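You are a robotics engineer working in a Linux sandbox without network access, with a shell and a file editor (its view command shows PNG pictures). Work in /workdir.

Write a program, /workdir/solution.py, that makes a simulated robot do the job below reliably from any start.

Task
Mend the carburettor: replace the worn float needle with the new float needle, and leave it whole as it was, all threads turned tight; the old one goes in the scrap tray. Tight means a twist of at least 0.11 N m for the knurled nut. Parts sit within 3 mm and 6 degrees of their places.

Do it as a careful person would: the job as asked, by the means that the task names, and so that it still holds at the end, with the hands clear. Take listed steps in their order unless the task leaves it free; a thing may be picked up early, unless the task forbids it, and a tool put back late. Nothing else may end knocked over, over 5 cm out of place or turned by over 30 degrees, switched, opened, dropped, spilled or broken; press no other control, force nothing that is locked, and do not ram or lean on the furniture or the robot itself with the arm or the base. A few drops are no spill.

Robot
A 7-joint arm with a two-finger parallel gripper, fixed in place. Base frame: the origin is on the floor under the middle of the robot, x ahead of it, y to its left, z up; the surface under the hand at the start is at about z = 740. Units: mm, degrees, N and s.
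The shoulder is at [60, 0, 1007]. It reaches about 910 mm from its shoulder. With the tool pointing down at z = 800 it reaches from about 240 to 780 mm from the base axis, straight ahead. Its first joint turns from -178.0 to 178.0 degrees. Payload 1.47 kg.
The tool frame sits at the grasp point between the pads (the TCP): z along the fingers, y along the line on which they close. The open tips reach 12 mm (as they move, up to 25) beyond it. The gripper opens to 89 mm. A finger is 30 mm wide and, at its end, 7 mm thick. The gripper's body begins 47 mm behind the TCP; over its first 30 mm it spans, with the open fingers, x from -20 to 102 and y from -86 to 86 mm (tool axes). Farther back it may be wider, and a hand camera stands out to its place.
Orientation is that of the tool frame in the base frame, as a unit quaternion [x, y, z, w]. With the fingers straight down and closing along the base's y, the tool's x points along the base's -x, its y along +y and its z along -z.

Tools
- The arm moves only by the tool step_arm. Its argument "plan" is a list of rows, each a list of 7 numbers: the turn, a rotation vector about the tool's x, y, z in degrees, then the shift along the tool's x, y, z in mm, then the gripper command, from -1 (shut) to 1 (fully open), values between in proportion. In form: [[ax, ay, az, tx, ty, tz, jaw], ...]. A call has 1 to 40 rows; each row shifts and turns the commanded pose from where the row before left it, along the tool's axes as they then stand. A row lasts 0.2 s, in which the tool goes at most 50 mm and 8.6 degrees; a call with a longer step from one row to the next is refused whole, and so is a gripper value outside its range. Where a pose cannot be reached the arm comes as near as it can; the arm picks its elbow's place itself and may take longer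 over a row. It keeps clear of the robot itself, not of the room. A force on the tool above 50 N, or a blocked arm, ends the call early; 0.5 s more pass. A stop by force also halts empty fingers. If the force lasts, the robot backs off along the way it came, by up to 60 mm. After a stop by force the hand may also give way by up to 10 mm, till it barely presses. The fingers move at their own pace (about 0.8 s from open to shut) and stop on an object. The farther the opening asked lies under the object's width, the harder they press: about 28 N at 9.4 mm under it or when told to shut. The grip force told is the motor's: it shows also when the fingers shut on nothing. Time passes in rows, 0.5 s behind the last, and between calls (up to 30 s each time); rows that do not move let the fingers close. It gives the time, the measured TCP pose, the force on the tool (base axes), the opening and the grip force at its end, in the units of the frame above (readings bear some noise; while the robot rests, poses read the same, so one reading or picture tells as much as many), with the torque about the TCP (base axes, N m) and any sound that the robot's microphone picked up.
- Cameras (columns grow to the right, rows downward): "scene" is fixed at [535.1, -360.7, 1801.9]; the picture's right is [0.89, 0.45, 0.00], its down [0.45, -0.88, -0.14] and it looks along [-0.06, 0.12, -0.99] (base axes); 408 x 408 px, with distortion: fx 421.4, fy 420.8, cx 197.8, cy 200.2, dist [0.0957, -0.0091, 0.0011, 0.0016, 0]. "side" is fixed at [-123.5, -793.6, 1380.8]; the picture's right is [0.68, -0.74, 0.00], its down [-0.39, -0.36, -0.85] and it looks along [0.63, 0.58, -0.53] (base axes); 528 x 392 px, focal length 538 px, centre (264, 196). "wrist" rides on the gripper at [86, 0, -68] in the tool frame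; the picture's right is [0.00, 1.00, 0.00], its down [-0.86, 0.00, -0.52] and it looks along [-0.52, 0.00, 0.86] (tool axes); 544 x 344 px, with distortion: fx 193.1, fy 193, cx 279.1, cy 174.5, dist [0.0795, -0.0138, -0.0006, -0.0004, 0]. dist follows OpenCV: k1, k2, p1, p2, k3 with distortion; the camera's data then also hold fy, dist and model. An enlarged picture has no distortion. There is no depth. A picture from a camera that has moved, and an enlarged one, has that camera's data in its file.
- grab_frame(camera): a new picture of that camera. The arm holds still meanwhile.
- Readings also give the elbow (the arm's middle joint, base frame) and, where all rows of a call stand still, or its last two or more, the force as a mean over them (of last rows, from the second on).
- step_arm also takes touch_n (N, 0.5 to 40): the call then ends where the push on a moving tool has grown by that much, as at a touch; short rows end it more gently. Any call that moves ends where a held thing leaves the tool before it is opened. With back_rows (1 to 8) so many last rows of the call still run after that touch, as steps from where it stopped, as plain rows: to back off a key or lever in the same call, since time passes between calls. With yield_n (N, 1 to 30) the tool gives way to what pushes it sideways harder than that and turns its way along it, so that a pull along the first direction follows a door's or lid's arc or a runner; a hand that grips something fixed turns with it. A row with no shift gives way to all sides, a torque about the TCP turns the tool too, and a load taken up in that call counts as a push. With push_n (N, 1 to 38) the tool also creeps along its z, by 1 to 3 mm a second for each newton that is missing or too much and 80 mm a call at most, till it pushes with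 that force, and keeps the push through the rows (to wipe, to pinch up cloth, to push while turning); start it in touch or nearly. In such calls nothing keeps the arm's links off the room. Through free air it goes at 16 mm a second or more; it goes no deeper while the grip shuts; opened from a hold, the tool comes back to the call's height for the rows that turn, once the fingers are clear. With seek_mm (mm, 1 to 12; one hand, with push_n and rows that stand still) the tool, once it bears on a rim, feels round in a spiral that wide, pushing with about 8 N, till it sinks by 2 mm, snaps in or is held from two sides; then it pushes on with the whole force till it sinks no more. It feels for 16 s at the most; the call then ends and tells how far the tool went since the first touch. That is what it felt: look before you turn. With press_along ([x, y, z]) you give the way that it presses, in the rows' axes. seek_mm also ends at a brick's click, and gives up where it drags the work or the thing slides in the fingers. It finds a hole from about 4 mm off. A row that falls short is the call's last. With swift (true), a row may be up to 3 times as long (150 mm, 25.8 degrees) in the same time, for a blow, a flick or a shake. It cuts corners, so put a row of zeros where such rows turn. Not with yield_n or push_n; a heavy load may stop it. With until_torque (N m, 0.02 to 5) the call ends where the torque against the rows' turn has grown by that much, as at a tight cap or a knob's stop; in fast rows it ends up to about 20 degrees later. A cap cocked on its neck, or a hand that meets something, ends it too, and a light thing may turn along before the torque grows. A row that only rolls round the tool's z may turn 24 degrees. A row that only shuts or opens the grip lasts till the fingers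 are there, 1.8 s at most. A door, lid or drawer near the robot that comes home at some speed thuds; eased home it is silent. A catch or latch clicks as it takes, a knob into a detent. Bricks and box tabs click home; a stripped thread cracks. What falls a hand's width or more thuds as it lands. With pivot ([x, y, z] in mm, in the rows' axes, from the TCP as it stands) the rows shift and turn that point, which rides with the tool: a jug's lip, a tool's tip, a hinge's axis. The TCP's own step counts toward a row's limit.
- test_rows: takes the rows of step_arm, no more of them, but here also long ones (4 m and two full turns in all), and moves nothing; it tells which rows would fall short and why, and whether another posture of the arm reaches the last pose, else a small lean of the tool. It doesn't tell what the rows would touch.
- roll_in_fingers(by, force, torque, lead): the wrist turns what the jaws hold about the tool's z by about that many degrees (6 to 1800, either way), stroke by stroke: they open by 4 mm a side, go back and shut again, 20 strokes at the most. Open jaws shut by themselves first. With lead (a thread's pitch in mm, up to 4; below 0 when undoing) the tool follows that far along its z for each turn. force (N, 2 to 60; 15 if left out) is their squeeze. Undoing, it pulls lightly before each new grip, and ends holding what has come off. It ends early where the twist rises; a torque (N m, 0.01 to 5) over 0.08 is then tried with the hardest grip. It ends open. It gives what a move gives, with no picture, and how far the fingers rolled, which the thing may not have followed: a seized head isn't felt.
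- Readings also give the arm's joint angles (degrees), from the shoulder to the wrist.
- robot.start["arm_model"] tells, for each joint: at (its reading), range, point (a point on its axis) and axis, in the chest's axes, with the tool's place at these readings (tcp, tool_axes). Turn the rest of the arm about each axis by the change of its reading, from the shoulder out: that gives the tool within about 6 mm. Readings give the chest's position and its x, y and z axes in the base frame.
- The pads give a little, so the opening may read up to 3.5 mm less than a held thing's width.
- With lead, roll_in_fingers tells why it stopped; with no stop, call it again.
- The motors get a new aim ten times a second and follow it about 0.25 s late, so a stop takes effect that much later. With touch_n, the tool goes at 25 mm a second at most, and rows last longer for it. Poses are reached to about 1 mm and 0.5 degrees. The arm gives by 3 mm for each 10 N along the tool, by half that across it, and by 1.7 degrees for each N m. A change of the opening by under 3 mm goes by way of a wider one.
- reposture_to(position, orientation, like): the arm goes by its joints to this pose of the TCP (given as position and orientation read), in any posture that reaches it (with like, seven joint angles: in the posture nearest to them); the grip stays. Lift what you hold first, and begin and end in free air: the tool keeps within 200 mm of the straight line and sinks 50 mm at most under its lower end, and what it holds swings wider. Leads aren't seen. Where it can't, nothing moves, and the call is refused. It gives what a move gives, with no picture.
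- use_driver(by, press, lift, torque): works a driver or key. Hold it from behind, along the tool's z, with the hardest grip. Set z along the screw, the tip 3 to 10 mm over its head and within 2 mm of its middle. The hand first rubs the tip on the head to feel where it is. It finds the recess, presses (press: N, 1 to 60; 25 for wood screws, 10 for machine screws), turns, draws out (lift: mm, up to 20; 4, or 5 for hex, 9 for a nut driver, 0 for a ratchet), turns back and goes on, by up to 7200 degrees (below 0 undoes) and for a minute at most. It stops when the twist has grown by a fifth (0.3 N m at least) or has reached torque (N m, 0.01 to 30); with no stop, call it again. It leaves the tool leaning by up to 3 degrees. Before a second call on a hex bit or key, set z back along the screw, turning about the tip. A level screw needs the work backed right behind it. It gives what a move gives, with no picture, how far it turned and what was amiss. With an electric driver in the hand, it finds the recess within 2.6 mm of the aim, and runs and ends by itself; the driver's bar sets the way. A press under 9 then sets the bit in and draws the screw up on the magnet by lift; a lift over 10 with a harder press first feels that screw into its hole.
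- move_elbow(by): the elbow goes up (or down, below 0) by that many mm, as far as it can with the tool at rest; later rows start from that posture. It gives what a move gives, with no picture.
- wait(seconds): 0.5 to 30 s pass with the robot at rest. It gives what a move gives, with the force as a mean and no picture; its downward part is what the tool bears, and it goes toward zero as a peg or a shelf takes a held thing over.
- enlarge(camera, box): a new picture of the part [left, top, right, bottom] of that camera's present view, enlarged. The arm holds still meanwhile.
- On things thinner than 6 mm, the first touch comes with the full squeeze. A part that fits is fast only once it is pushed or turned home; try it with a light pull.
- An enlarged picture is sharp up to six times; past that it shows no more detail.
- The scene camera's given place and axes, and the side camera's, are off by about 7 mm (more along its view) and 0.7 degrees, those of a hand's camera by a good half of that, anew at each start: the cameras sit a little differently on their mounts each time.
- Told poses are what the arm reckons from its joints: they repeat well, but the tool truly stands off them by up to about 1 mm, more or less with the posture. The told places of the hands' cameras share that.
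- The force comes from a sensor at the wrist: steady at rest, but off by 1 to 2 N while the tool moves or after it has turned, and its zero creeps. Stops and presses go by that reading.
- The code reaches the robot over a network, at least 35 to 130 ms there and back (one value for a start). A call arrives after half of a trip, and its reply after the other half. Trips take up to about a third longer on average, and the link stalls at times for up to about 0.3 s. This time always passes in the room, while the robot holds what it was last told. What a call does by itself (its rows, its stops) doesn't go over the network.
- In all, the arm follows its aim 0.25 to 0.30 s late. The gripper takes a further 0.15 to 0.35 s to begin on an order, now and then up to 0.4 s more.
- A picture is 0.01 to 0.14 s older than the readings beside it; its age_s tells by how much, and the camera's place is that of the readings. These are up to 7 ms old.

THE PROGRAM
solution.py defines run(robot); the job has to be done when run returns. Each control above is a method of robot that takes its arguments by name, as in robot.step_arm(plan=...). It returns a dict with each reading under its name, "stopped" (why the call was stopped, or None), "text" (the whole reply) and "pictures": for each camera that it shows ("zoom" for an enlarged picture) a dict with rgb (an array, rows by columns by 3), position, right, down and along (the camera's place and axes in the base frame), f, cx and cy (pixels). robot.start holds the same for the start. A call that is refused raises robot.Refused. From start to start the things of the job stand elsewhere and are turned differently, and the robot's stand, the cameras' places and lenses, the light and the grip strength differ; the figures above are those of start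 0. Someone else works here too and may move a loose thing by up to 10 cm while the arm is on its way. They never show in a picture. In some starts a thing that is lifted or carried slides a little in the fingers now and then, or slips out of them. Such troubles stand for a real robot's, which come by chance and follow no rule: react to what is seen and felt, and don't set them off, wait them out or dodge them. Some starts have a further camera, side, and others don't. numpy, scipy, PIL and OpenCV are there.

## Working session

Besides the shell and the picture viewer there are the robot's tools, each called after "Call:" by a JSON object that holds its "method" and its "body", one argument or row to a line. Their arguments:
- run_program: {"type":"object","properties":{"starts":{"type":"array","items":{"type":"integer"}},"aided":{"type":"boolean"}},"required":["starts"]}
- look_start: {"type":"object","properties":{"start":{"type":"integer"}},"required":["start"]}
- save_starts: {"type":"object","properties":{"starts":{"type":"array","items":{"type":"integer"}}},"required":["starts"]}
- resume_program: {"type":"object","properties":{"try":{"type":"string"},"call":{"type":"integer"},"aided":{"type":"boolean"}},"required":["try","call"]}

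Start 0 reads:
time_s: 0.0
position: [450.5, -115.0, 1073.1]
orientation: [0.0, 1.0, 0.0, 0.0]
wrist_force: [0.0, 0.0, 0.0]
wrist_torque: [0.0, 0.0, 0.0]
opening: 88.8
gripper_force: 0.0
joint angles: [-42.7, -15.3, 22.7, 114.0, 5.9, 80.2, 158.3]
elbow: [51.0, 36.0, 1301.9]
chest position: [-0.0, 0.0, 1007.1]
chest axes: [[1.0, 0.0004, 0.0], [-0.0004, 1.0, 0.0], [0.0, 0.0, 1.0]]
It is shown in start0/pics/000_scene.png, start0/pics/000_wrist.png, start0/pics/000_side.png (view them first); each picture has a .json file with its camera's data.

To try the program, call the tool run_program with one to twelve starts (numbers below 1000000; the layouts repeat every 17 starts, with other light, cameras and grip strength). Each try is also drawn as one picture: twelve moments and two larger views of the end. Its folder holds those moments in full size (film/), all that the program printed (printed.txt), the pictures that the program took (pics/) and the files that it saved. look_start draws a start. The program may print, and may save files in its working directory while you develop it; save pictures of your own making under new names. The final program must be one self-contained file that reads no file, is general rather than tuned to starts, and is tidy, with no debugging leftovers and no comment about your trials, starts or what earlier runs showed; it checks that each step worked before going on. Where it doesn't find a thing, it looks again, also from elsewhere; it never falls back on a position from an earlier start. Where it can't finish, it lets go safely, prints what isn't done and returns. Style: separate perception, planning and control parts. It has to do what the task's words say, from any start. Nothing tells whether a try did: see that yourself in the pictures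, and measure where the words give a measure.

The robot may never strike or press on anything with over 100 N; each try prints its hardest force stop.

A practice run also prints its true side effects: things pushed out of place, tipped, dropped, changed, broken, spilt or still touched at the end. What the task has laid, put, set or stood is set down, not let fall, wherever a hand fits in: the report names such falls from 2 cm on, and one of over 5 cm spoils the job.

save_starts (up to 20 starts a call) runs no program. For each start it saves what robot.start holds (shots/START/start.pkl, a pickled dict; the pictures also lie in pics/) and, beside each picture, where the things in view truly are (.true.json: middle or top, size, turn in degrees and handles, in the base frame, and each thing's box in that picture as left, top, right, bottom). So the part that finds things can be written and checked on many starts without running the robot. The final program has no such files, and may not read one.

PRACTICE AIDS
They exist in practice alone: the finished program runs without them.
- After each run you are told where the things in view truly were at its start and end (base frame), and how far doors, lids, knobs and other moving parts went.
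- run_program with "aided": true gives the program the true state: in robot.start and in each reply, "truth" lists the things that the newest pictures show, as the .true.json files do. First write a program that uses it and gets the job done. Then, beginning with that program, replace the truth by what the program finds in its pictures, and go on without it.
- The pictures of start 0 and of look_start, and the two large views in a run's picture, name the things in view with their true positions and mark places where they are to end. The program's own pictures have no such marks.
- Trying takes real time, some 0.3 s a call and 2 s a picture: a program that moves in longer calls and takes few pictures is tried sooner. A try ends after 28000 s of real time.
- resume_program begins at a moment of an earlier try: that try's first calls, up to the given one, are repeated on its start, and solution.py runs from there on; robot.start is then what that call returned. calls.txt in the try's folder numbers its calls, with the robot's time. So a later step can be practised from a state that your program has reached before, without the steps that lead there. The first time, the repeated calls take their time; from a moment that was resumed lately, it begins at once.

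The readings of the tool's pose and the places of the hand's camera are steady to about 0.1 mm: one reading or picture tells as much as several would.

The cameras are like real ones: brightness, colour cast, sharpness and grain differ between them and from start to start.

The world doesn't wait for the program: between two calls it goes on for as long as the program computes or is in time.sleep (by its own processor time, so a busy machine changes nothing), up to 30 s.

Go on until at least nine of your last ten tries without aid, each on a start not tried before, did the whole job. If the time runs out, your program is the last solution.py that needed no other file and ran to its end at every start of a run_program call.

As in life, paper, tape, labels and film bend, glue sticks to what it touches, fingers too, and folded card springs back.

```bash
cd /workdir; ls -laR . | head -50; for f in start0/pics/*.json; do echo $f; cat $f; echo; done; nproc; free -g; python3 -c "import cv2, scipy, numpy; print(cv2.__version__, scipy.__version__, numpy.__version__)"
```

```text
.:
total 16
drwxr-xr-x  4 agent agent 4096 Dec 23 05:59 .
drwxr-xr-x 22 root  root  4096 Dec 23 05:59 ..
drwxr-xr-x  2 agent agent 4096 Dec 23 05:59 pics
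drwxr-xr-x  3 agent agent 4096 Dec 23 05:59 start0

./pics:
total 8
drwxr-xr-x 2 agent agent 4096 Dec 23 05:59 .
drwxr-xr-x 4 agent agent 4096 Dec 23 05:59 ..

./start0:
total 12
drwxr-xr-x 3 agent agent 4096 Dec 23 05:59 .
drwxr-xr-x 4 agent agent 4096 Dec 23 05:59 ..
drwxr-xr-x 2 agent agent 4096 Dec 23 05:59 pics

./start0/pics:
total 840
drwxr-xr-x 2 agent agent   4096 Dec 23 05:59 .
drwxr-xr-x 3 agent agent   4096 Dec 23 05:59 ..
-rw-r--r-- 1 agent agent    273 Jan  1  1970 000_scene.json
-rw-r--r-- 1 agent agent 266197 Jan  1  1970 000_scene.png
-rw-r--r-- 1 agent agent    198 Jan  1  1970 000_side.json
-rw-r--r-- 1 agent agent 312850 Jan  1  1970 000_side.png
-rw-r--r-- 1 agent agent    274 Jan  1  1970 000_wrist.json
-rw-r--r-- 1 agent agent 257593 Jan  1  1970 000_wrist.png
start0/pics/000_scene.json
{"position": [535.1, -360.7, 1801.9], "right": [0.892, 0.4519, 0.0], "down": [0.4478, -0.8838, -0.1354], "along": [-0.0612, 0.1207, -0.9908], "f": 421.4, "cx": 197.8, "cy": 200.2, "fy": 420.8, "dist": [0.0957, -0.0091, 0.0011, 0.0016, 0], "model": "radial", "age_s": 0.127}
start0/pics/000_side.json
{"position": [-123.5, -793.6, 1380.8], "right": [0.6777, -0.7353, 0.0], "down": [-0.3872, -0.3569, -0.8501], "along": [0.6251, 0.5761, -0.5266], "f": 538.5, "cx": 264.0, "cy": 196.0, "age_s": 0.118}
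start0/pics/000_wrist.json
{"position": [364.0, -115.8, 1141.0], "right": [0.0009, 1.0, 0.0007], "down": [0.8551, -0.0011, 0.5184], "along": [0.5184, 0.0001, -0.8551], "f": 193.1, "cx": 279.1, "cy": 174.5, "fy": 193.0, "dist": [0.0795, -0.0138, -0.0006, -0.0004, 0], "model": "radial", "age_s": 0.037}
2
               total        used        free      shared  buff/cache   available
Mem:               3           0           3           0           0           3
Swap:              0           0           0
4.12.0 1.16.1 2.3.5
```

View /workdir/start0/pics/000_scene.png

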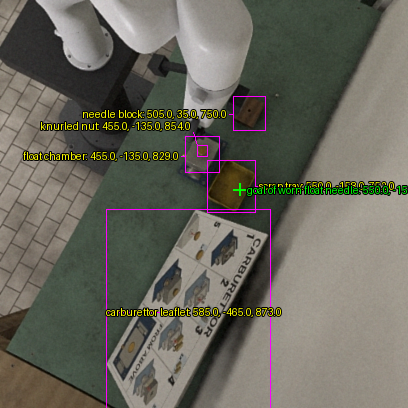

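View /workdir/start0/pics/000_wrist.png

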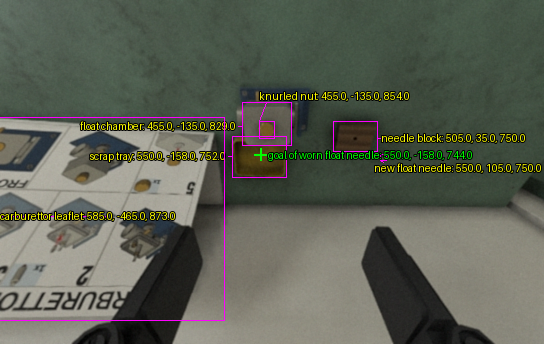

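View /workdir/start0/pics/000_side.png

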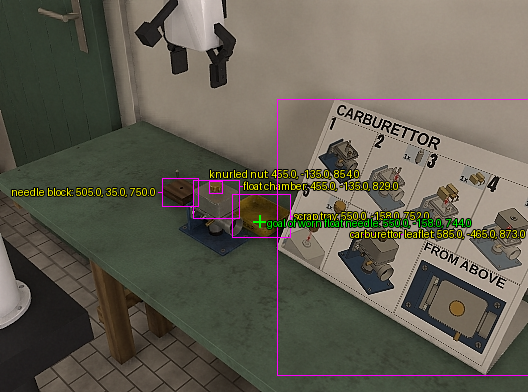

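Call:
{"method": "save_starts", "body": {
  "starts": [0,1,2,3,4,5,6,7,8,9,10,11,12,13,14,15,16]
}}

```text
shots/0: start.pkl, pics/000_scene.true.json, pics/000_wrist.true.json, pics/000_side.true.json
shots/1: start.pkl, pics/000_scene.true.json, pics/000_wrist.true.json, pics/000_side.true.json
shots/2: start.pkl, pics/000_scene.true.json, pics/000_wrist.true.json, pics/000_side.true.json
shots/3: start.pkl, pics/000_scene.true.json, pics/000_wrist.true.json, pics/000_side.true.json
shots/4: start.pkl, pics/000_scene.true.json, pics/000_wrist.true.json, pics/000_side.true.json
shots/5: start.pkl, pics/000_scene.true.json, pics/000_wrist.true.json, pics/000_side.true.json
shots/6: start.pkl, pics/000_scene.true.json, pics/000_wrist.true.json, pics/000_side.true.json
shots/7: start.pkl, pics/000_scene.true.json, pics/000_wrist.true.json, pics/000_side.true.json
shots/8: start.pkl, pics/000_scene.true.json, pics/000_wrist.true.json, pics/000_side.true.json
shots/9: start.pkl, pics/000_scene.true.json, pics/000_wrist.true.json, pics/000_side.true.json
shots/10: start.pkl, pics/000_scene.true.json, pics/000_wrist.true.json, pics/000_side.true.json
shots/11: start.pkl, pics/000_scene.true.json, pics/000_wrist.true.json, pics/000_side.true.json
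shots/12: start.pkl, pics/000_scene.true.json, pics/000_wrist.true.json, pics/000_side.true.json
shots/13: start.pkl, pics/000_scene.true.json, pics/000_wrist.true.json, pics/000_side.true.json
shots/14: start.pkl, pics/000_scene.true.json, pics/000_wrist.true.json, pics/000_side.true.json
shots/15: start.pkl, pics/000_scene.true.json, pics/000_wrist.true.json, pics/000_side.true.json
shots/16: start.pkl, pics/000_scene.true.json, pics/000_wrist.true.json, pics/000_side.true.json
```

```bash
cd /workdir; cat > solution.py <<'EOF'
import numpy as np
def run(robot):
    print({k:v for k,v in robot.start.items() if k not in ('pictures',)})
    print([m for m in dir(robot) if not m.startswith('_')])
    for cam, box in [('side',[280,90,528,380]),('side',[310,110,400,200]),('side',[360,130,450,220]),('side',[410,150,500,240]),('side',[450,180,528,270]),('side',[270,190,360,280]),('side',[320,200,410,300]),('side',[400,240,520,360]),('side',[180,170,270,260]),('side',[150,155,220,225]),('scene',[170,120,240,190]),('scene',[215,80,285,150])]:
        r=robot.enlarge(camera=cam, box=box)
        print(r['text'])
        print({k:(v if k!='rgb' else v.shape) for k,v in r['pictures']['zoom'].items()})
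EOF
```

```text
(no output)
```

Call:
{"method": "run_program", "body": {
  "starts": [0],
  "aided": true
}}

```text
start 0: the program ran to its end; ended at 1 s after 12 calls; force stops 0; side effects: none; picture: runs/002_start0/film.png
truly, at the start (base frame, mm): new float needle middle [550.0, 105.0, 750.0], turned -127.0 degrees; float chamber middle [455.0, -135.0, 829.0], turned -90.0 degrees; knurled nut middle [455.0, -135.0, 854.0], turned -90.0 degrees; carb scrap top [550.0, -158.0, 744.0], turned -91.0 degrees; scrap tray middle [550.0, -158.0, 752.0], turned -91.0 degrees; needle block middle [505.0, 35.0, 750.0], turned -90.0 degrees; carburettor leaflet middle [585.0, -465.0, 873.0], turned -93.0 degrees
truly, at the end (base frame, mm): new float needle middle [550.0, 105.0, 750.0], turned -127.0 degrees; float chamber middle [455.0, -135.0, 829.0], turned -90.0 degrees; knurled nut middle [455.0, -135.0, 854.0], turned -90.0 degrees; carb scrap top [550.0, -158.0, 744.0], turned -91.0 degrees; scrap tray middle [550.0, -158.0, 752.0], turned -91.0 degrees; needle block middle [505.0, 35.0, 750.0], turned -90.0 degrees; carburettor leaflet middle [585.0, -465.0, 873.0], turned -93.0 degrees
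]), 'f': 2345.5, 'cx': -567.9, 'cy': 200.4, 'age_s': 0.123, 'rgb': (392, 528, 3)}
4.36 times; it has an f, cx and cy of its own
{'position': array([-123.5, -793.6, 1380.8]), 'right': array([ 0.6777, -0.7353,  0.    ]), 'down': array([-0.3872, -0.3569, -0.8501]), 'along': array([ 0.6251,  0.5761, -0.5266]), 'f': 2345.5, 'cx': -621.9, 'cy': 69.7, 'age_s': 0.08, 'rgb': (392, 528, 3)}
4.36 times; it has an f, cx and cy of its own
{'position': array([-123.5, -793.6, 1380.8]), 'right': array([ 0.6777, -0.7353,  0.    ]), 'down': array([-0.3872, -0.3569, -0.8501]), 'along': array([ 0.6251,  0.5761, -0.5266]), 'f': 2345.5, 'cx': 41.9, 'cy': 26.1, 'age_s': 0.123, 'rgb': (392, 528, 3)}
3.92 times; it has an f, cx and cy of its own
{'position': array([-123.5, -793.6, 1380.8]), 'right': array([ 0.6777, -0.7353,  0.    ]), 'down': array([-0.3872, -0.3569, -0.8501]), 'along': array([ 0.6251,  0.5761, -0.5266]), 'f': 2110.9, 'cx': -131.9, 'cy': -15.7, 'age_s': 0.079, 'rgb': (392, 528, 3)}
3.27 times; it has an f, cx and cy of its own
{'position': array([-123.5, -793.6, 1380.8]), 'right': array([ 0.6777, -0.7353,  0.    ]), 'down': array([-0.3872, -0.3569, -0.8501]), 'along': array([ 0.6251,  0.5761, -0.5266]), 'f': 1759.1, 'cx': -334.4, 'cy': -143.7, 'age_s': 0.102, 'rgb': (392, 528, 3)}
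4.36 times; it has an f, cx and cy of its own
{'position': array([-123.5, -793.6, 1380.8]), 'right': array([ 0.6777, -0.7353,  0.    ]), 'down': array([-0.3872, -0.3569, -0.8501]), 'along': array([ 0.6251,  0.5761, -0.5266]), 'f': 2345.5, 'cx': 433.9, 'cy': 113.2, 'age_s': 0.125, 'rgb': (392, 528, 3)}
5.60 times; it has an f, cx and cy of its own
{'position': array([-123.5, -793.6, 1380.8]), 'right': array([ 0.6777, -0.7353,  0.    ]), 'down': array([-0.3872, -0.3569, -0.8501]), 'along': array([ 0.6251,  0.5761, -0.5266]), 'f': 3015.6, 'cx': 706.4, 'cy': 229.6, 'age_s': 0.081, 'rgb': (392, 528, 3)}
5.83 times; it has an f, cx and cy of its own
{'position': array([ 535.1, -360.7, 1801.9]), 'right': array([0.892 , 0.4519, 0.    ]), 'down': array([ 0.4478, -0.8838, -0.1354]), 'along': array([-0.0612,  0.1207, -0.9908]), 'f': 2457.3, 'cx': 162.1, 'cy': 467.3, 'age_s': 0.112, 'rgb': (408, 408, 3)}
5.86 times; it has an f, cx and cy of its own
{'position': array([ 535.1, -360.7, 1801.9]), 'right': array([0.892 , 0.4519, 0.    ]), 'down': array([ 0.4478, -0.8838, -0.1354]), 'along': array([-0.0612,  0.1207, -0.9908]), 'f': 2468.7, 'cx': -99.7, 'cy': 700.4, 'age_s': 0.069, 'rgb': (408, 408, 3)}
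```

```bash
cd /workdir; ls -R runs | head -80; head -c 5000 runs/002_start0/printed.txt; cat shots/0/pics/000_wrist.true.json
```

```text
runs:
002_start0

runs/002_start0:
calls.txt
film
film.png
pics
printed.txt
solution.py

runs/002_start0/film:
00_0s.png
01_0s.png
02_0s.png
03_0s.png
04_0s.png
05_0s.png
06_1s.png
07_1s.png
08_1s.png
09_1s.png
10_1s.png
11_1s.png

runs/002_start0/pics:
000_scene.json
000_scene.png
000_side.json
000_side.png
000_wrist.json
000_wrist.png
001_zoom.json
001_zoom.png
002_zoom.json
002_zoom.png
003_zoom.json
003_zoom.png
004_zoom.json
004_zoom.png
005_zoom.json
005_zoom.png
006_zoom.json
006_zoom.png
007_zoom.json
007_zoom.png
008_zoom.json
008_zoom.png
009_zoom.json
009_zoom.png
010_zoom.json
010_zoom.png
011_zoom.json
011_zoom.png
012_zoom.json
012_zoom.png
{'stopped': None, 'text': 'time_s: 0.0\nposition: [450.5, -115.0, 1073.1]\norientation: [0.0, 1.0, 0.0, 0.0]\nwrist_force: [0.0, 0.0, 0.0]\nwrist_torque: [0.0, 0.0, 0.0]\nopening: 88.8\ngripper_force: 0.0\njoint angles: [-42.7, -15.3, 22.7, 114.0, 5.9, 80.2, 158.3]\nelbow: [51.0, 36.0, 1301.9]\nchest position: [-0.0, 0.0, 1007.1]\nchest axes: [[1.0, 0.0004, 0.0], [-0.0004, 1.0, 0.0], [0.0, 0.0, 1.0]]', 'time_s': 0.0, 'position': [450.5, -115.0, 1073.1], 'orientation': [0.0, 1.0, 0.0, 0.0], 'wrist_force': [0.0, 0.0, 0.0], 'wrist_torque': [0.0, 0.0, 0.0], 'opening': 88.8, 'gripper_force': 0.0, 'joint angles': [-42.7, -15.3, 22.7, 114.0, 5.9, 80.2, 158.3], 'elbow': [51.0, 36.0, 1301.9], 'chest position': [-0.0, 0.0, 1007.1], 'chest axes': [[1.0, 0.0004, 0.0], [-0.0004, 1.0, 0.0], [0.0, 0.0, 1.0]], 'truth': [{'name': 'new float needle', 'centre': [550.0, 105.0, 750.0], 'size': [7.0, 7.0, 20.0], 'yaw': -127.0, 'tilt': 0, 'foot_top_z': [740.0, 760.0]}, {'name': 'float chamber', 'centre':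 [455.0, -135.0, 829.0], 'size': [70.0, 58.0, 35.0], 'yaw': -90.0, 'tilt': 0, 'foot_top_z': [812.0, 847.0]}, {'name': 'knurled nut', 'centre': [455.0, -135.0, 854.0], 'size': [22.0, 22.0, 14.0], 'yaw': -90.0, 'tilt': 0, 'foot_top_z': [847.0, 861.0]}, {'name': 'carb scrap', 'top': [550.0, -158.0, 744.0], 'size': [104.0, 79.0], 'yaw': -91.0}, {'name': 'scrap tray', 'centre': [550.0, -158.0, 752.0], 'size': [110.0, 85.0, 25.0], 'yaw': -91.0, 'tilt': 0, 'foot_top_z': [740.0, 765.0]}, {'name': 'needle block', 'centre': [505.0, 35.0, 750.0], 'size': [70.0, 56.0, 20.0], 'yaw': -90.0, 'tilt': 0, 'foot_top_z': [740.0, 760.0]}, {'name': 'carburettor leaflet', 'centre': [585.0, -465.0, 873.0], 'size': [420.0, 193.0, 265.0], 'yaw': -93.0, 'tilt': 0, 'foot_top_z': [740.0, 1005.0]}], 'arm_model': {'at': [-42.67, -15.28, 22.67, 114.02, 5.89, 80.17, 158.29], 'range': [[-175.0, 175.0], [-116.0, 118.0], [-175.0, 175.0], [-3.0, 181.0], [-175.0, 175.0], [-95.0, 178.0], [-175.0, 175.0]], 'point': [[60.0, 0.0, 0.0], [60.0, 0.0, 0.0], [3.2, 52.3, 282.6], [51.3, 35.5, 295.4], [380.0, -86.9, 313.0], [380.0, -86.9, 313.0], [450.6, -115.1, 216.0]], 'axis': [[0.0, 0.0, 1.0], [0.6778, 0.7353, 0.0], [-0.1937, 0.1786, 0.9647], [0.352, 0.9305, -0.1016], [0.9153, -0.3649, -0.1706], [0.3703, 0.9289, -0.0005], [0.0, -0.0005, -1.0]], 'slides': [False, False, False, False, False, False, False], 'tcp': [450.6, -115.2, 66.2], 'tool_axes': [[-1.0, 0.0004, 0.0], [0.0004, 1.0, -0.0005], [0.0, -0.0005, -1.0]]}}
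['Refused', 'start']
1.35 times; it has an f, cx and cy of its own
{'position': array([-123.5, -793.6, 1380.8]), 'right': array([ 0.6777, -0.7353,  0.    ]), 'down': array([-0.3872, -0.3569, -0.8501]), 'along': array([ 0.6251,  0.5761, -0.5266]), 'f': 727.9, 'cx': 171.1, 'cy': 143.3, 'age_s': 0.111, 'rgb': (392, 528, 3)}
4.36 times; it has an f, cx and cy of its own
{'position': array([-123.5, -793.6, 1380.8]), 'right': array([ 0.6777, -0.7353,  0.    ]), 'down': array([-0.3872, -0.3569, -0.8501]), 'along': array([ 0.6251,  0.5761, -0.5266]), 'f': 2345.5, 'cx': -132.4, 'cy': 374.6, 'age_s': 0.124, 'rgb': (392, 528, 3)}
4.36 times; it has an f, cx and cy of its own
{'position': array([-123.5, -793.6, 1380.8]), 'right': array([ 0.6777, -0.7353,  0.    ]), 'down': array([-0.3872, -0.3569, -0.8501]), 'along': array([ 0.6251,  0.5761, -0.5266]), 'f': 2345.5, 'cx': -350.1, 'cy': 287.5, 'age_s': 0.1, 'rgb': (392, 528, 3)}
4.36 times; it has an f, cx and cy of its own
{'position': array([-123.5, -793.6, 1380.8]), 'right': array([ 0.6777, -0.7353,  0.    ]), 'down': array([-0.3872, -0.3569, -0.8501]), 'along': array([ 0.6251,  0.5761, -0.5266]), 'f': 2345.5, 'cx': -567.9, 'cy': 200.4, 'age_s': 0.123, 'rgb': (392, 528, 3)}
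4.36 times; it has an f, cx and cy of its own
{'position': array([-123.5, -793.6, 1380.8]), 'right': array([ 0.6777, -0.7353,  0.    ]), 'down': array([-0.3872, -0.3569, -0.8501]), 'along': array([ 0.6251,  0.5761, -0.5266]), 'f': 2345.5, 'cx': -621.9, 'cy': 69.7, 'age_s': 0.08, 'rgb': (392, 528, 3)}
4.36 times; it has an f, cx and cy of its own
{'position': array([-123.5, -793.6, 1380.8]), 'right': array([ 0.6777, -0.7353,  0.    ]), 'down': array([-0.3872, -0.3569, -0.8501]), 'along': array([ 0.6251,  0.5761, -0.5266]), 'f': 2345.5, 'cx': 41.9, 'cy': 26.1, 'age_s': 0.123, 'rgb': (392, 528, 3)}
3.92 times; it has an f, cx and cy of its own
{'position': array([-123.5, -793.6, 1380.8]), 'right': array([ 0.6777, -0.7353,  0.    ]), 'down': array([-0.3872, -0.3569, -0.8501]), 'along': array([ 0.6251,  0.5761, -0.5266]), 'f': 2110.9, 'cx': -131.9, 'cy': -15.7, 'age_s': 0.079, 'rgb': (392, 528, 3)}
3.27 times; it has an f, cx and cy of its own
{'position': array([-123.5, -793.6, 1380.8]), 'right': array([ 0.6777, -0.7353,  0.    ]), 'down': array([-0.3872, -0.3569, -0.8501]), 'along': array([ 0.6251,  0.5761, -0.5266]), 'f': 1759.1, 'cx': -334.4, 'cy': -143.7, 'age_s': 0.102, 'rgb': (392, 528, 3)}
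4.36 times; it has an f, cx and cy of its own
{'position': array({"time_s": 0.0, "things": [{"name": "new float needle", "centre": [550.0, 105.0, 750.0], "size": [7.0, 7.0, 20.0], "yaw": -127.0, "tilt": 0, "foot_top_z": [740.0, 760.0], "box": [380, 154, 386, 160]}, {"name": "float chamber", "centre": [455.0, -135.0, 829.0], "size": [70.0, 58.0, 35.0], "yaw": -90.0, "tilt": 0, "foot_top_z": [812.0, 847.0], "box": [242, 102, 291, 145]}, {"name": "knurled nut", "centre": [455.0, -135.0, 854.0], "size": [22.0, 22.0, 14.0], "yaw": -90.0, "tilt": 0, "foot_top_z": [847.0, 861.0], "box": [259, 121, 274, 138]}, {"name": "carb scrap", "top": [550.0, -158.0, 744.0], "size": [104.0, 79.0], "yaw": -91.0}, {"name": "scrap tray", "centre": [550.0, -158.0, 752.0], "size": [110.0, 85.0, 25.0], "yaw": -91.0, "tilt": 0, "foot_top_z": [740.0, 765.0], "box": [232, 136, 286, 177]}, {"name": "needle block", "centre": [505.0, 35.0, 750.0], "size": [70.0, 56.0, 20.0], "yaw": -90.0, "tilt": 0, "foot_top_z": [740.0, 760.0], "box": [333, 121, 377, 151]}, {"name": "carburettor leaflet", "centre": [585.0, -465.0, 873.0], "size": [420.0, 193.0, 265.0], "yaw": -93.0, "tilt": 0, "foot_top_z": [740.0, 1005.0], "box": [-12, 117, 224, 320]}]}
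```

```bash
cd /workdir; mkdir -p tools v; cat > tools/mont.py <<'EOF'
import sys, cv2, numpy as np
def mont(files, out, cols=3, scale=1.0, gamma=1.0, label=True):
    ims=[]
    for f in files:
        im=cv2.imread(f) if isinstance(f,str) else f
        im=cv2.resize(im,None,fx=scale,fy=scale,interpolation=cv2.INTER_CUBIC if scale>1 else cv2.INTER_AREA)
        if gamma!=1: im=(255*(im/255.)**gamma).astype(np.uint8)
        if label and isinstance(f,str): cv2.putText(im,'/'.join(f.split('/')[-3:]).replace('pics/',''),(3,12),0,0.4,(0,255,255),1)
        ims.append(im)
    h=max(i.shape[0] for i in ims); w=max(i.shape[1] for i in ims)
    rows=(len(ims)+cols-1)//cols
    M=np.zeros((rows*h,cols*w,3),np.uint8)
    for k,i in enumerate(ims):
        M[k//cols*h:k//cols*h+i.shape[0],k%cols*w:k%cols*w+i.shape[1]]=i
    cv2.imwrite(out,M)
if __name__=='__main__':
    mont(sys.argv[5:],sys.argv[1],int(sys.argv[2]),float(sys.argv[3]),float(sys.argv[4]))
EOF
python3 tools/mont.py v/a.png 3 1.2 0.8 runs/002_start0/pics/00[1-9]_zoom.png; python3 tools/mont.py v/b.png 3 1.2 0.7 runs/002_start0/pics/01[0-2]_zoom.png
```

```text
(no output)
```

View /workdir/v/a.png

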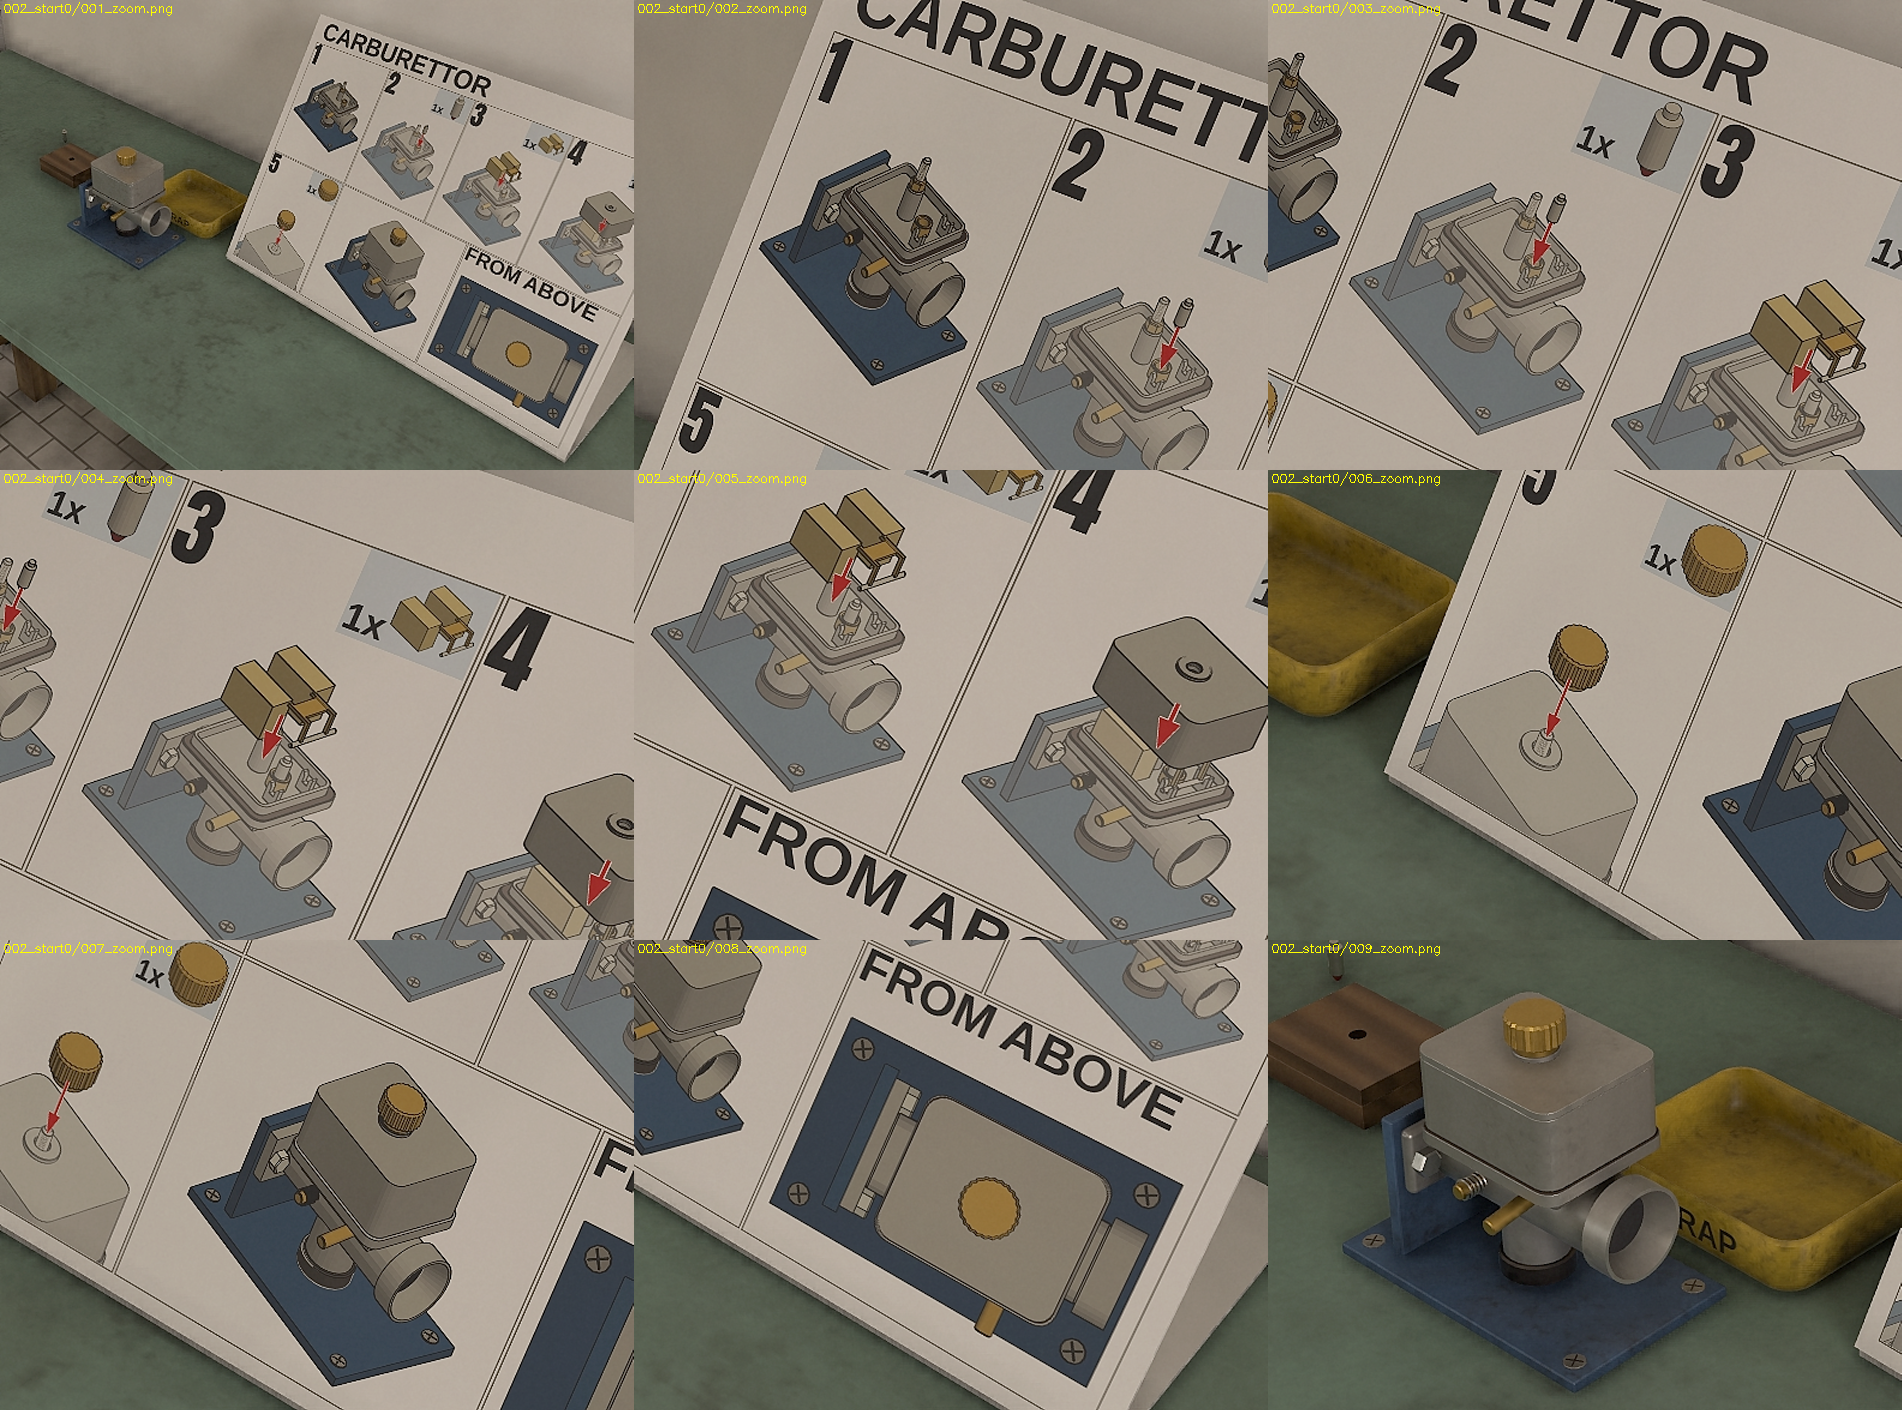

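View /workdir/v/b.png

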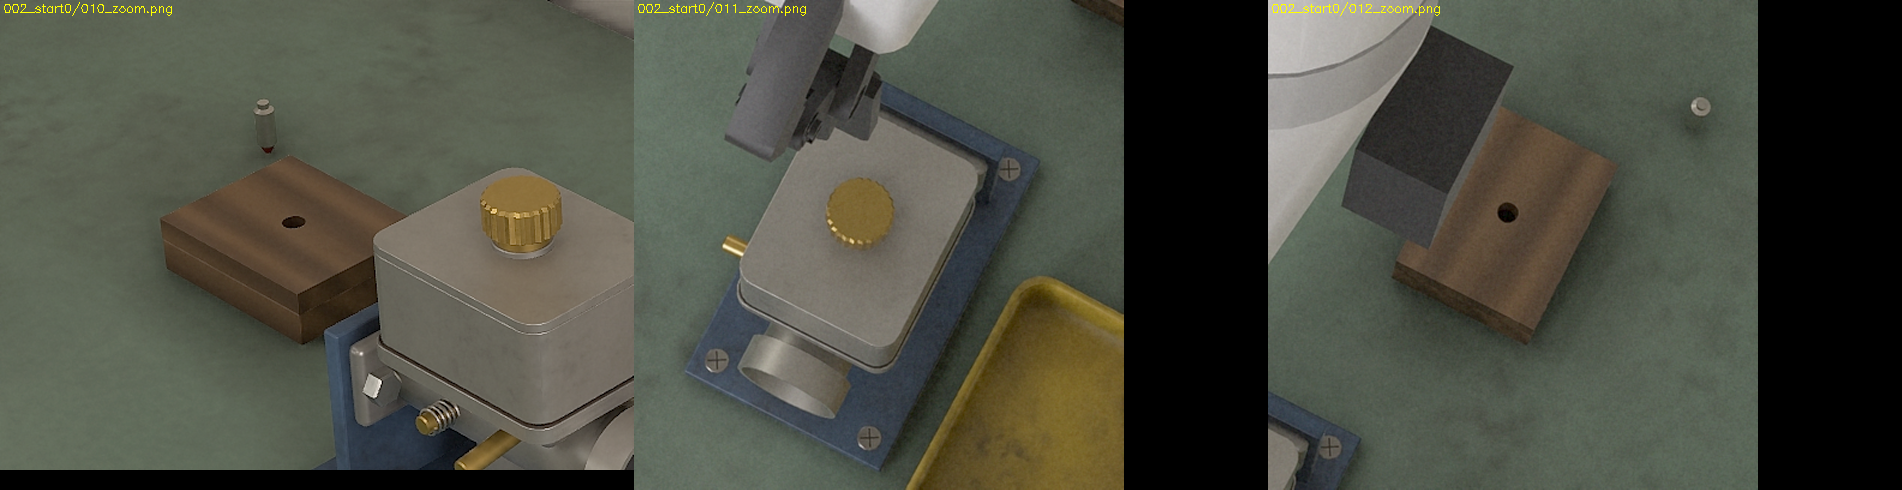

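```bash
cd /workdir; cat > tools/lst.py <<'EOF'
import pickle, json, glob, numpy as np, sys
for s in range(17):
    d=pickle.load(open(f'shots/{s}/start.pkl','rb'))
    th={}
    for f in glob.glob(f'shots/{s}/pics/*.true.json'):
        for t in json.load(open(f))['things']: th[t['name']]=t
    print(s, d['position'], d['orientation'], d['joint angles'], d['chest position'], list(d['pictures']))
    for n,t in sorted(th.items()):
        if n=='carb scrap': continue
        print('    ',n,t.get('centre'),t['size'],t['yaw'],t.get('tilt'))
EOF
python3 tools/lst.py; python3 tools/mont.py v/a.png 5 1.0 0.8 $(for i in $(seq 0 16); do echo shots/$i/pics/000_scene.png; done); python3 tools/mont.py v/b.png 4 0.9 0.8 $(for i in $(seq 0 16); do echo shots/$i/pics/000_wrist.png; done)
```

```text
0 [450.5, -115.0, 1073.1] [0.0, 1.0, 0.0, 0.0] [-42.7, -15.3, 22.7, 114.0, 5.9, 80.2, 158.3] [-0.0, 0.0, 1007.1] ['scene', 'wrist', 'side']
     carburettor leaflet [585.0, -465.0, 873.0] [420.0, 193.0, 265.0] -93.0 0
     float chamber [455.0, -135.0, 829.0] [70.0, 58.0, 35.0] -90.0 0
     knurled nut [455.0, -135.0, 854.0] [22.0, 22.0, 14.0] -90.0 0
     needle block [505.0, 35.0, 750.0] [70.0, 56.0, 20.0] -90.0 0
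     new float needle [550.0, 105.0, 750.0] [7.0, 7.0, 20.0] -127.0 0
     scrap tray [550.0, -158.0, 752.0] [110.0, 85.0, 25.0] -91.0 0
1 [389.8, -47.1, 1047.3] [0.0, 1.0, 0.001, 0.001] [68.0, -55.7, -48.3, 127.3, -38.3, 95.3, -148.6] [-0.0, -0.1, 1007.0] ['scene', 'wrist', 'side']
     float chamber [453.0, 332.0, 829.0] [70.0, 58.0, 35.0] -45.0 0
     knurled nut [453.0, 332.0, 854.0] [22.0, 22.0, 14.0] -45.0 0
     new float needle [412.0, 259.0, 743.0] [7.0, 7.0, 20.0] -162.0 90
     scrap tray [573.0, 170.0, 752.0] [110.0, 85.0, 25.0] -45.0 0
2 [268.6, -238.6, 1099.2] [-0.001, 1.0, 0.001, 0.0] [-48.2, -30.8, -0.5, 123.6, -0.2, 87.2, 131.3] [-0.1, -0.0, 1007.2] ['scene', 'wrist', 'side']
     carburettor leaflet [597.0, -386.0, 873.0] [420.0, 193.0, 265.0] -91.0 0
     float chamber [455.0, -85.0, 829.0] [70.0, 58.0, 35.0] -90.0 0
     knurled nut [455.0, -85.0, 854.0] [22.0, 22.0, 14.0] -90.0 0
     new float needle [459.0, 144.0, 743.0] [7.0, 7.0, 20.0] 106.0 90
     scrap tray [425.0, -285.0, 752.0] [110.0, 85.0, 25.0] -90.0 0
3 [415.6, 240.5, 1084.1] [0.0, 1.0, 0.0, 0.0] [40.0, -9.6, -5.4, 108.0, -0.9, 81.5, -145.2] [0.1, -0.1, 1007.0] ['scene', 'wrist', 'side']
     float chamber [523.0, 191.0, 829.0] [70.0, 58.0, 35.0] -45.0 0
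     knurled nut [523.0, 191.0, 854.0] [22.0, 22.0, 14.0] -45.0 0
     needle block [438.0, 346.0, 750.0] [70.0, 56.0, 20.0] -45.0 0
     new float needle [472.0, 432.0, 750.0] [7.0, 7.0, 20.0] -162.0 0
     scrap tray [578.0, 289.0, 752.0] [110.0, 85.0, 25.0] 62.0 0
4 [366.9, -282.1, 1137.7] [0.0, 1.0, 0.0, 0.0] [-29.7, -10.6, -11.2, 100.0, -2.0, 90.4, 139.3] [0.0, 0.0, 1007.0] ['scene', 'wrist', 'side']
     carburettor leaflet [591.0, -412.0, 873.0] [420.0, 193.0, 265.0] -89.0 0
     float chamber [455.0, -85.0, 829.0] [70.0, 58.0, 35.0] -90.0 0
     knurled nut [455.0, -85.0, 854.0] [22.0, 22.0, 14.0] -90.0 0
     new float needle [414.0, -184.0, 743.0] [7.0, 7.0, 20.0] -89.0 90
     scrap tray [425.0, -285.0, 752.0] [110.0, 85.0, 25.0] -90.0 0
5 [370.5, -371.9, 1082.1] [-0.001, 1.0, 0.0, 0.0] [-48.5, 1.2, -1.7, 96.7, 0.0, 82.2, 129.7] [0.0, 0.0, 1006.9] ['scene', 'wrist', 'side']
     carburettor leaflet [541.0, -518.0, 873.0] [420.0, 193.0, 265.0] -90.0 0
     float chamber [405.0, -185.0, 829.0] [70.0, 58.0, 35.0] -90.0 0
     knurled nut [405.0, -185.0, 854.0] [22.0, 22.0, 14.0] -90.0 0
     new float needle [540.0, -18.0, 750.0] [7.0, 7.0, 20.0] -8.0 0
     scrap tray [375.0, -385.0, 752.0] [110.0, 85.0, 25.0] -90.0 0
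6 [227.2, 460.8, 1108.7] [0.0, 1.0, 0.0, 0.0] [69.5, 3.0, 0.6, 90.1, -0.1, 86.8, -109.9] [0.2, 0.1, 1007.0] ['scene', 'wrist', 'side']
     float chamber [488.0, 297.0, 829.0] [70.0, 58.0, 35.0] -45.0 0
     knurled nut [488.0, 297.0, 854.0] [22.0, 22.0, 14.0] -45.0 0
     needle block [403.0, 453.0, 750.0] [70.0, 56.0, 20.0] -45.0 0
7 [366.7, 137.8, 1120.2] [0.0, 1.0, -0.002, 0.001] [68.9, -32.5, -30.7, 116.3, -16.2, 92.4, -138.4] [-0.0, -0.1, 1007.1] ['scene', 'wrist', 'side']
     float chamber [453.0, 262.0, 829.0] [70.0, 58.0, 35.0] -45.0 0
     knurled nut [453.0, 262.0, 854.0] [22.0, 22.0, 14.0] -45.0 0
8 [408.6, 344.0, 1065.7] [0.0, 1.0, 0.0, 0.0] [43.0, 2.0, 1.6, 98.4, -0.1, 79.6, -135.3] [-0.1, -0.0, 1007.0] ['scene', 'wrist', 'side']
     carburettor leaflet [710.0, 112.0, 873.0] [420.0, 193.0, 265.0] -63.0 0
     float chamber [488.0, 297.0, 829.0] [70.0, 58.0, 35.0] -45.0 0
     knurled nut [488.0, 297.0, 854.0] [22.0, 22.0, 14.0] -45.0 0
     needle block [403.0, 453.0, 750.0] [70.0, 56.0, 20.0] -45.0 0
     scrap tray [552.0, 380.0, 752.0] [110.0, 85.0, 25.0] -148.0 0
9 [385.1, -106.1, 1119.4] [0.0, 1.0, 0.0, 0.0] [-93.0, -46.3, 44.9, 113.9, 31.3, 100.9, 128.0] [-0.2, 0.0, 1007.0] ['scene', 'wrist', 'side']
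     float chamber [405.0, -235.0, 829.0] [70.0, 58.0, 35.0] -90.0 0
     knurled nut [405.0, -235.0, 854.0] [22.0, 22.0, 14.0] -90.0 0
     needle block [455.0, -65.0, 750.0] [70.0, 56.0, 20.0] -90.0 0
10 [-31.2, 432.6, 1108.0] [0.001, 1.0, 0.0, 0.0] [99.6, -6.5, 2.2, 101.0, 0.2, 85.5, -78.2] [0.0, -0.0, 1007.0] ['scene', 'wrist', 'side']
     float chamber [185.0, 505.0, 829.0] [70.0, 58.0, 35.0] 0.0 0
     knurled nut [185.0, 505.0, 854.0] [22.0, 22.0, 14.0] 0.0 0
     needle block [15.0, 555.0, 750.0] [70.0, 56.0, 20.0] 0.0 0
     new float needle [100.0, 562.0, 743.0] [7.0, 7.0, 20.0] -105.0 90
11 [357.2, -210.5, 1124.3] [-0.001, 1.0, 0.0, 0.0] [-35.9, -20.9, 0.4, 111.9, 0.2, 89.0, 144.5] [-0.0, -0.1, 1007.1] ['scene', 'wrist', 'side']
     float chamber [455.0, -235.0, 829.0] [70.0, 58.0, 35.0] -90.0 0
     knurled nut [455.0, -235.0, 854.0] [22.0, 22.0, 14.0] -90.0 0
     needle block [505.0, -65.0, 750.0] [70.0, 56.0, 20.0] -90.0 0
     scrap tray [425.0, -435.0, 752.0] [110.0, 85.0, 25.0] -90.0 0
12 [64.5, -524.6, 1108.0] [0.0, 1.0, 0.0, 0.0] [-88.3, 10.4, -1.4, 81.1, 0.2, 88.5, 90.3] [-0.1, -0.0, 1007.1] ['scene', 'wrist', 'side']
     carburettor leaflet [-3.0, -826.0, 873.0] [420.0, 193.0, 265.0] -135.0 0
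     float chamber [156.0, -488.0, 829.0] [70.0, 58.0, 35.0] -135.0 0
     knurled nut [156.0, -488.0, 854.0] [22.0, 22.0, 14.0] -135.0 0
     scrap tray [-7.0, -608.0, 752.0] [110.0, 85.0, 25.0] -135.0 0
13 [382.0, 373.6, 1055.9] [0.0, 1.0, 0.0, 0.0] [48.4, 2.6, 0.9, 99.2, 0.0, 78.2, -130.7] [0.1, 0.3, 1006.9] ['scene', 'wrist', 'side']
     float chamber [453.0, 332.0, 829.0] [70.0, 58.0, 35.0] -45.0 0
     knurled nut [453.0, 332.0, 854.0] [22.0, 22.0, 14.0] -45.0 0
     needle block [368.0, 488.0, 750.0] [70.0, 56.0, 20.0] -45.0 0
     new float needle [487.0, 275.0, 743.0] [7.0, 7.0, 20.0] 146.0 90
     scrap tray [573.0, 170.0, 752.0] [110.0, 85.0, 25.0] -45.0 0
14 [391.9, 13.6, 1069.8] [0.001, 1.0, 0.001, 0.0] [82.7, -57.6, -47.3, 123.3, -39.1, 100.5, -135.8] [-0.2, 0.1, 1007.1] ['scene', 'wrist', 'side']
     float chamber [417.0, 297.0, 829.0] [70.0, 58.0, 35.0] -45.0 0
     knurled nut [417.0, 297.0, 854.0] [22.0, 22.0, 14.0] -45.0 0
     new float needle [348.0, 369.0, 743.0] [7.0, 7.0, 20.0] -141.0 90
     scrap tray [537.0, 134.0, 752.0] [110.0, 85.0, 25.0] -45.0 0
15 [181.2, -448.1, 1052.7] [0.0, 1.0, 0.0, 0.0] [-73.9, -3.0, -0.9, 106.3, -0.1, 76.8, 105.1] [0.2, -0.0, 1007.0] ['scene', 'wrist', 'side']
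     carburettor leaflet [543.0, -500.0, 873.0] [420.0, 193.0, 265.0] -92.0 0
     float chamber [405.0, -185.0, 829.0] [70.0, 58.0, 35.0] -90.0 0
     knurled nut [405.0, -185.0, 854.0] [22.0, 22.0, 14.0] -90.0 0
     new float needle [334.0, -54.0, 750.0] [7.0, 7.0, 20.0] -119.0 0
     scrap tray [375.0, -385.0, 752.0] [110.0, 85.0, 25.0] -90.0 0
16 [387.8, 115.1, 1101.2] [-0.001, 1.0, 0.0, -0.001] [60.7, -30.1, -30.2, 118.3, -14.5, 88.4, -145.6] [0.1, -0.1, 1007.0] ['scene', 'wrist', 'side']
     float chamber [559.0, 297.0, 829.0] [70.0, 58.0, 35.0] -45.0 0
     knurled nut [559.0, 297.0, 854.0] [22.0, 22.0, 14.0] -45.0 0
     new float needle [415.0, 378.0, 750.0] [7.0, 7.0, 20.0] -26.0 0
```

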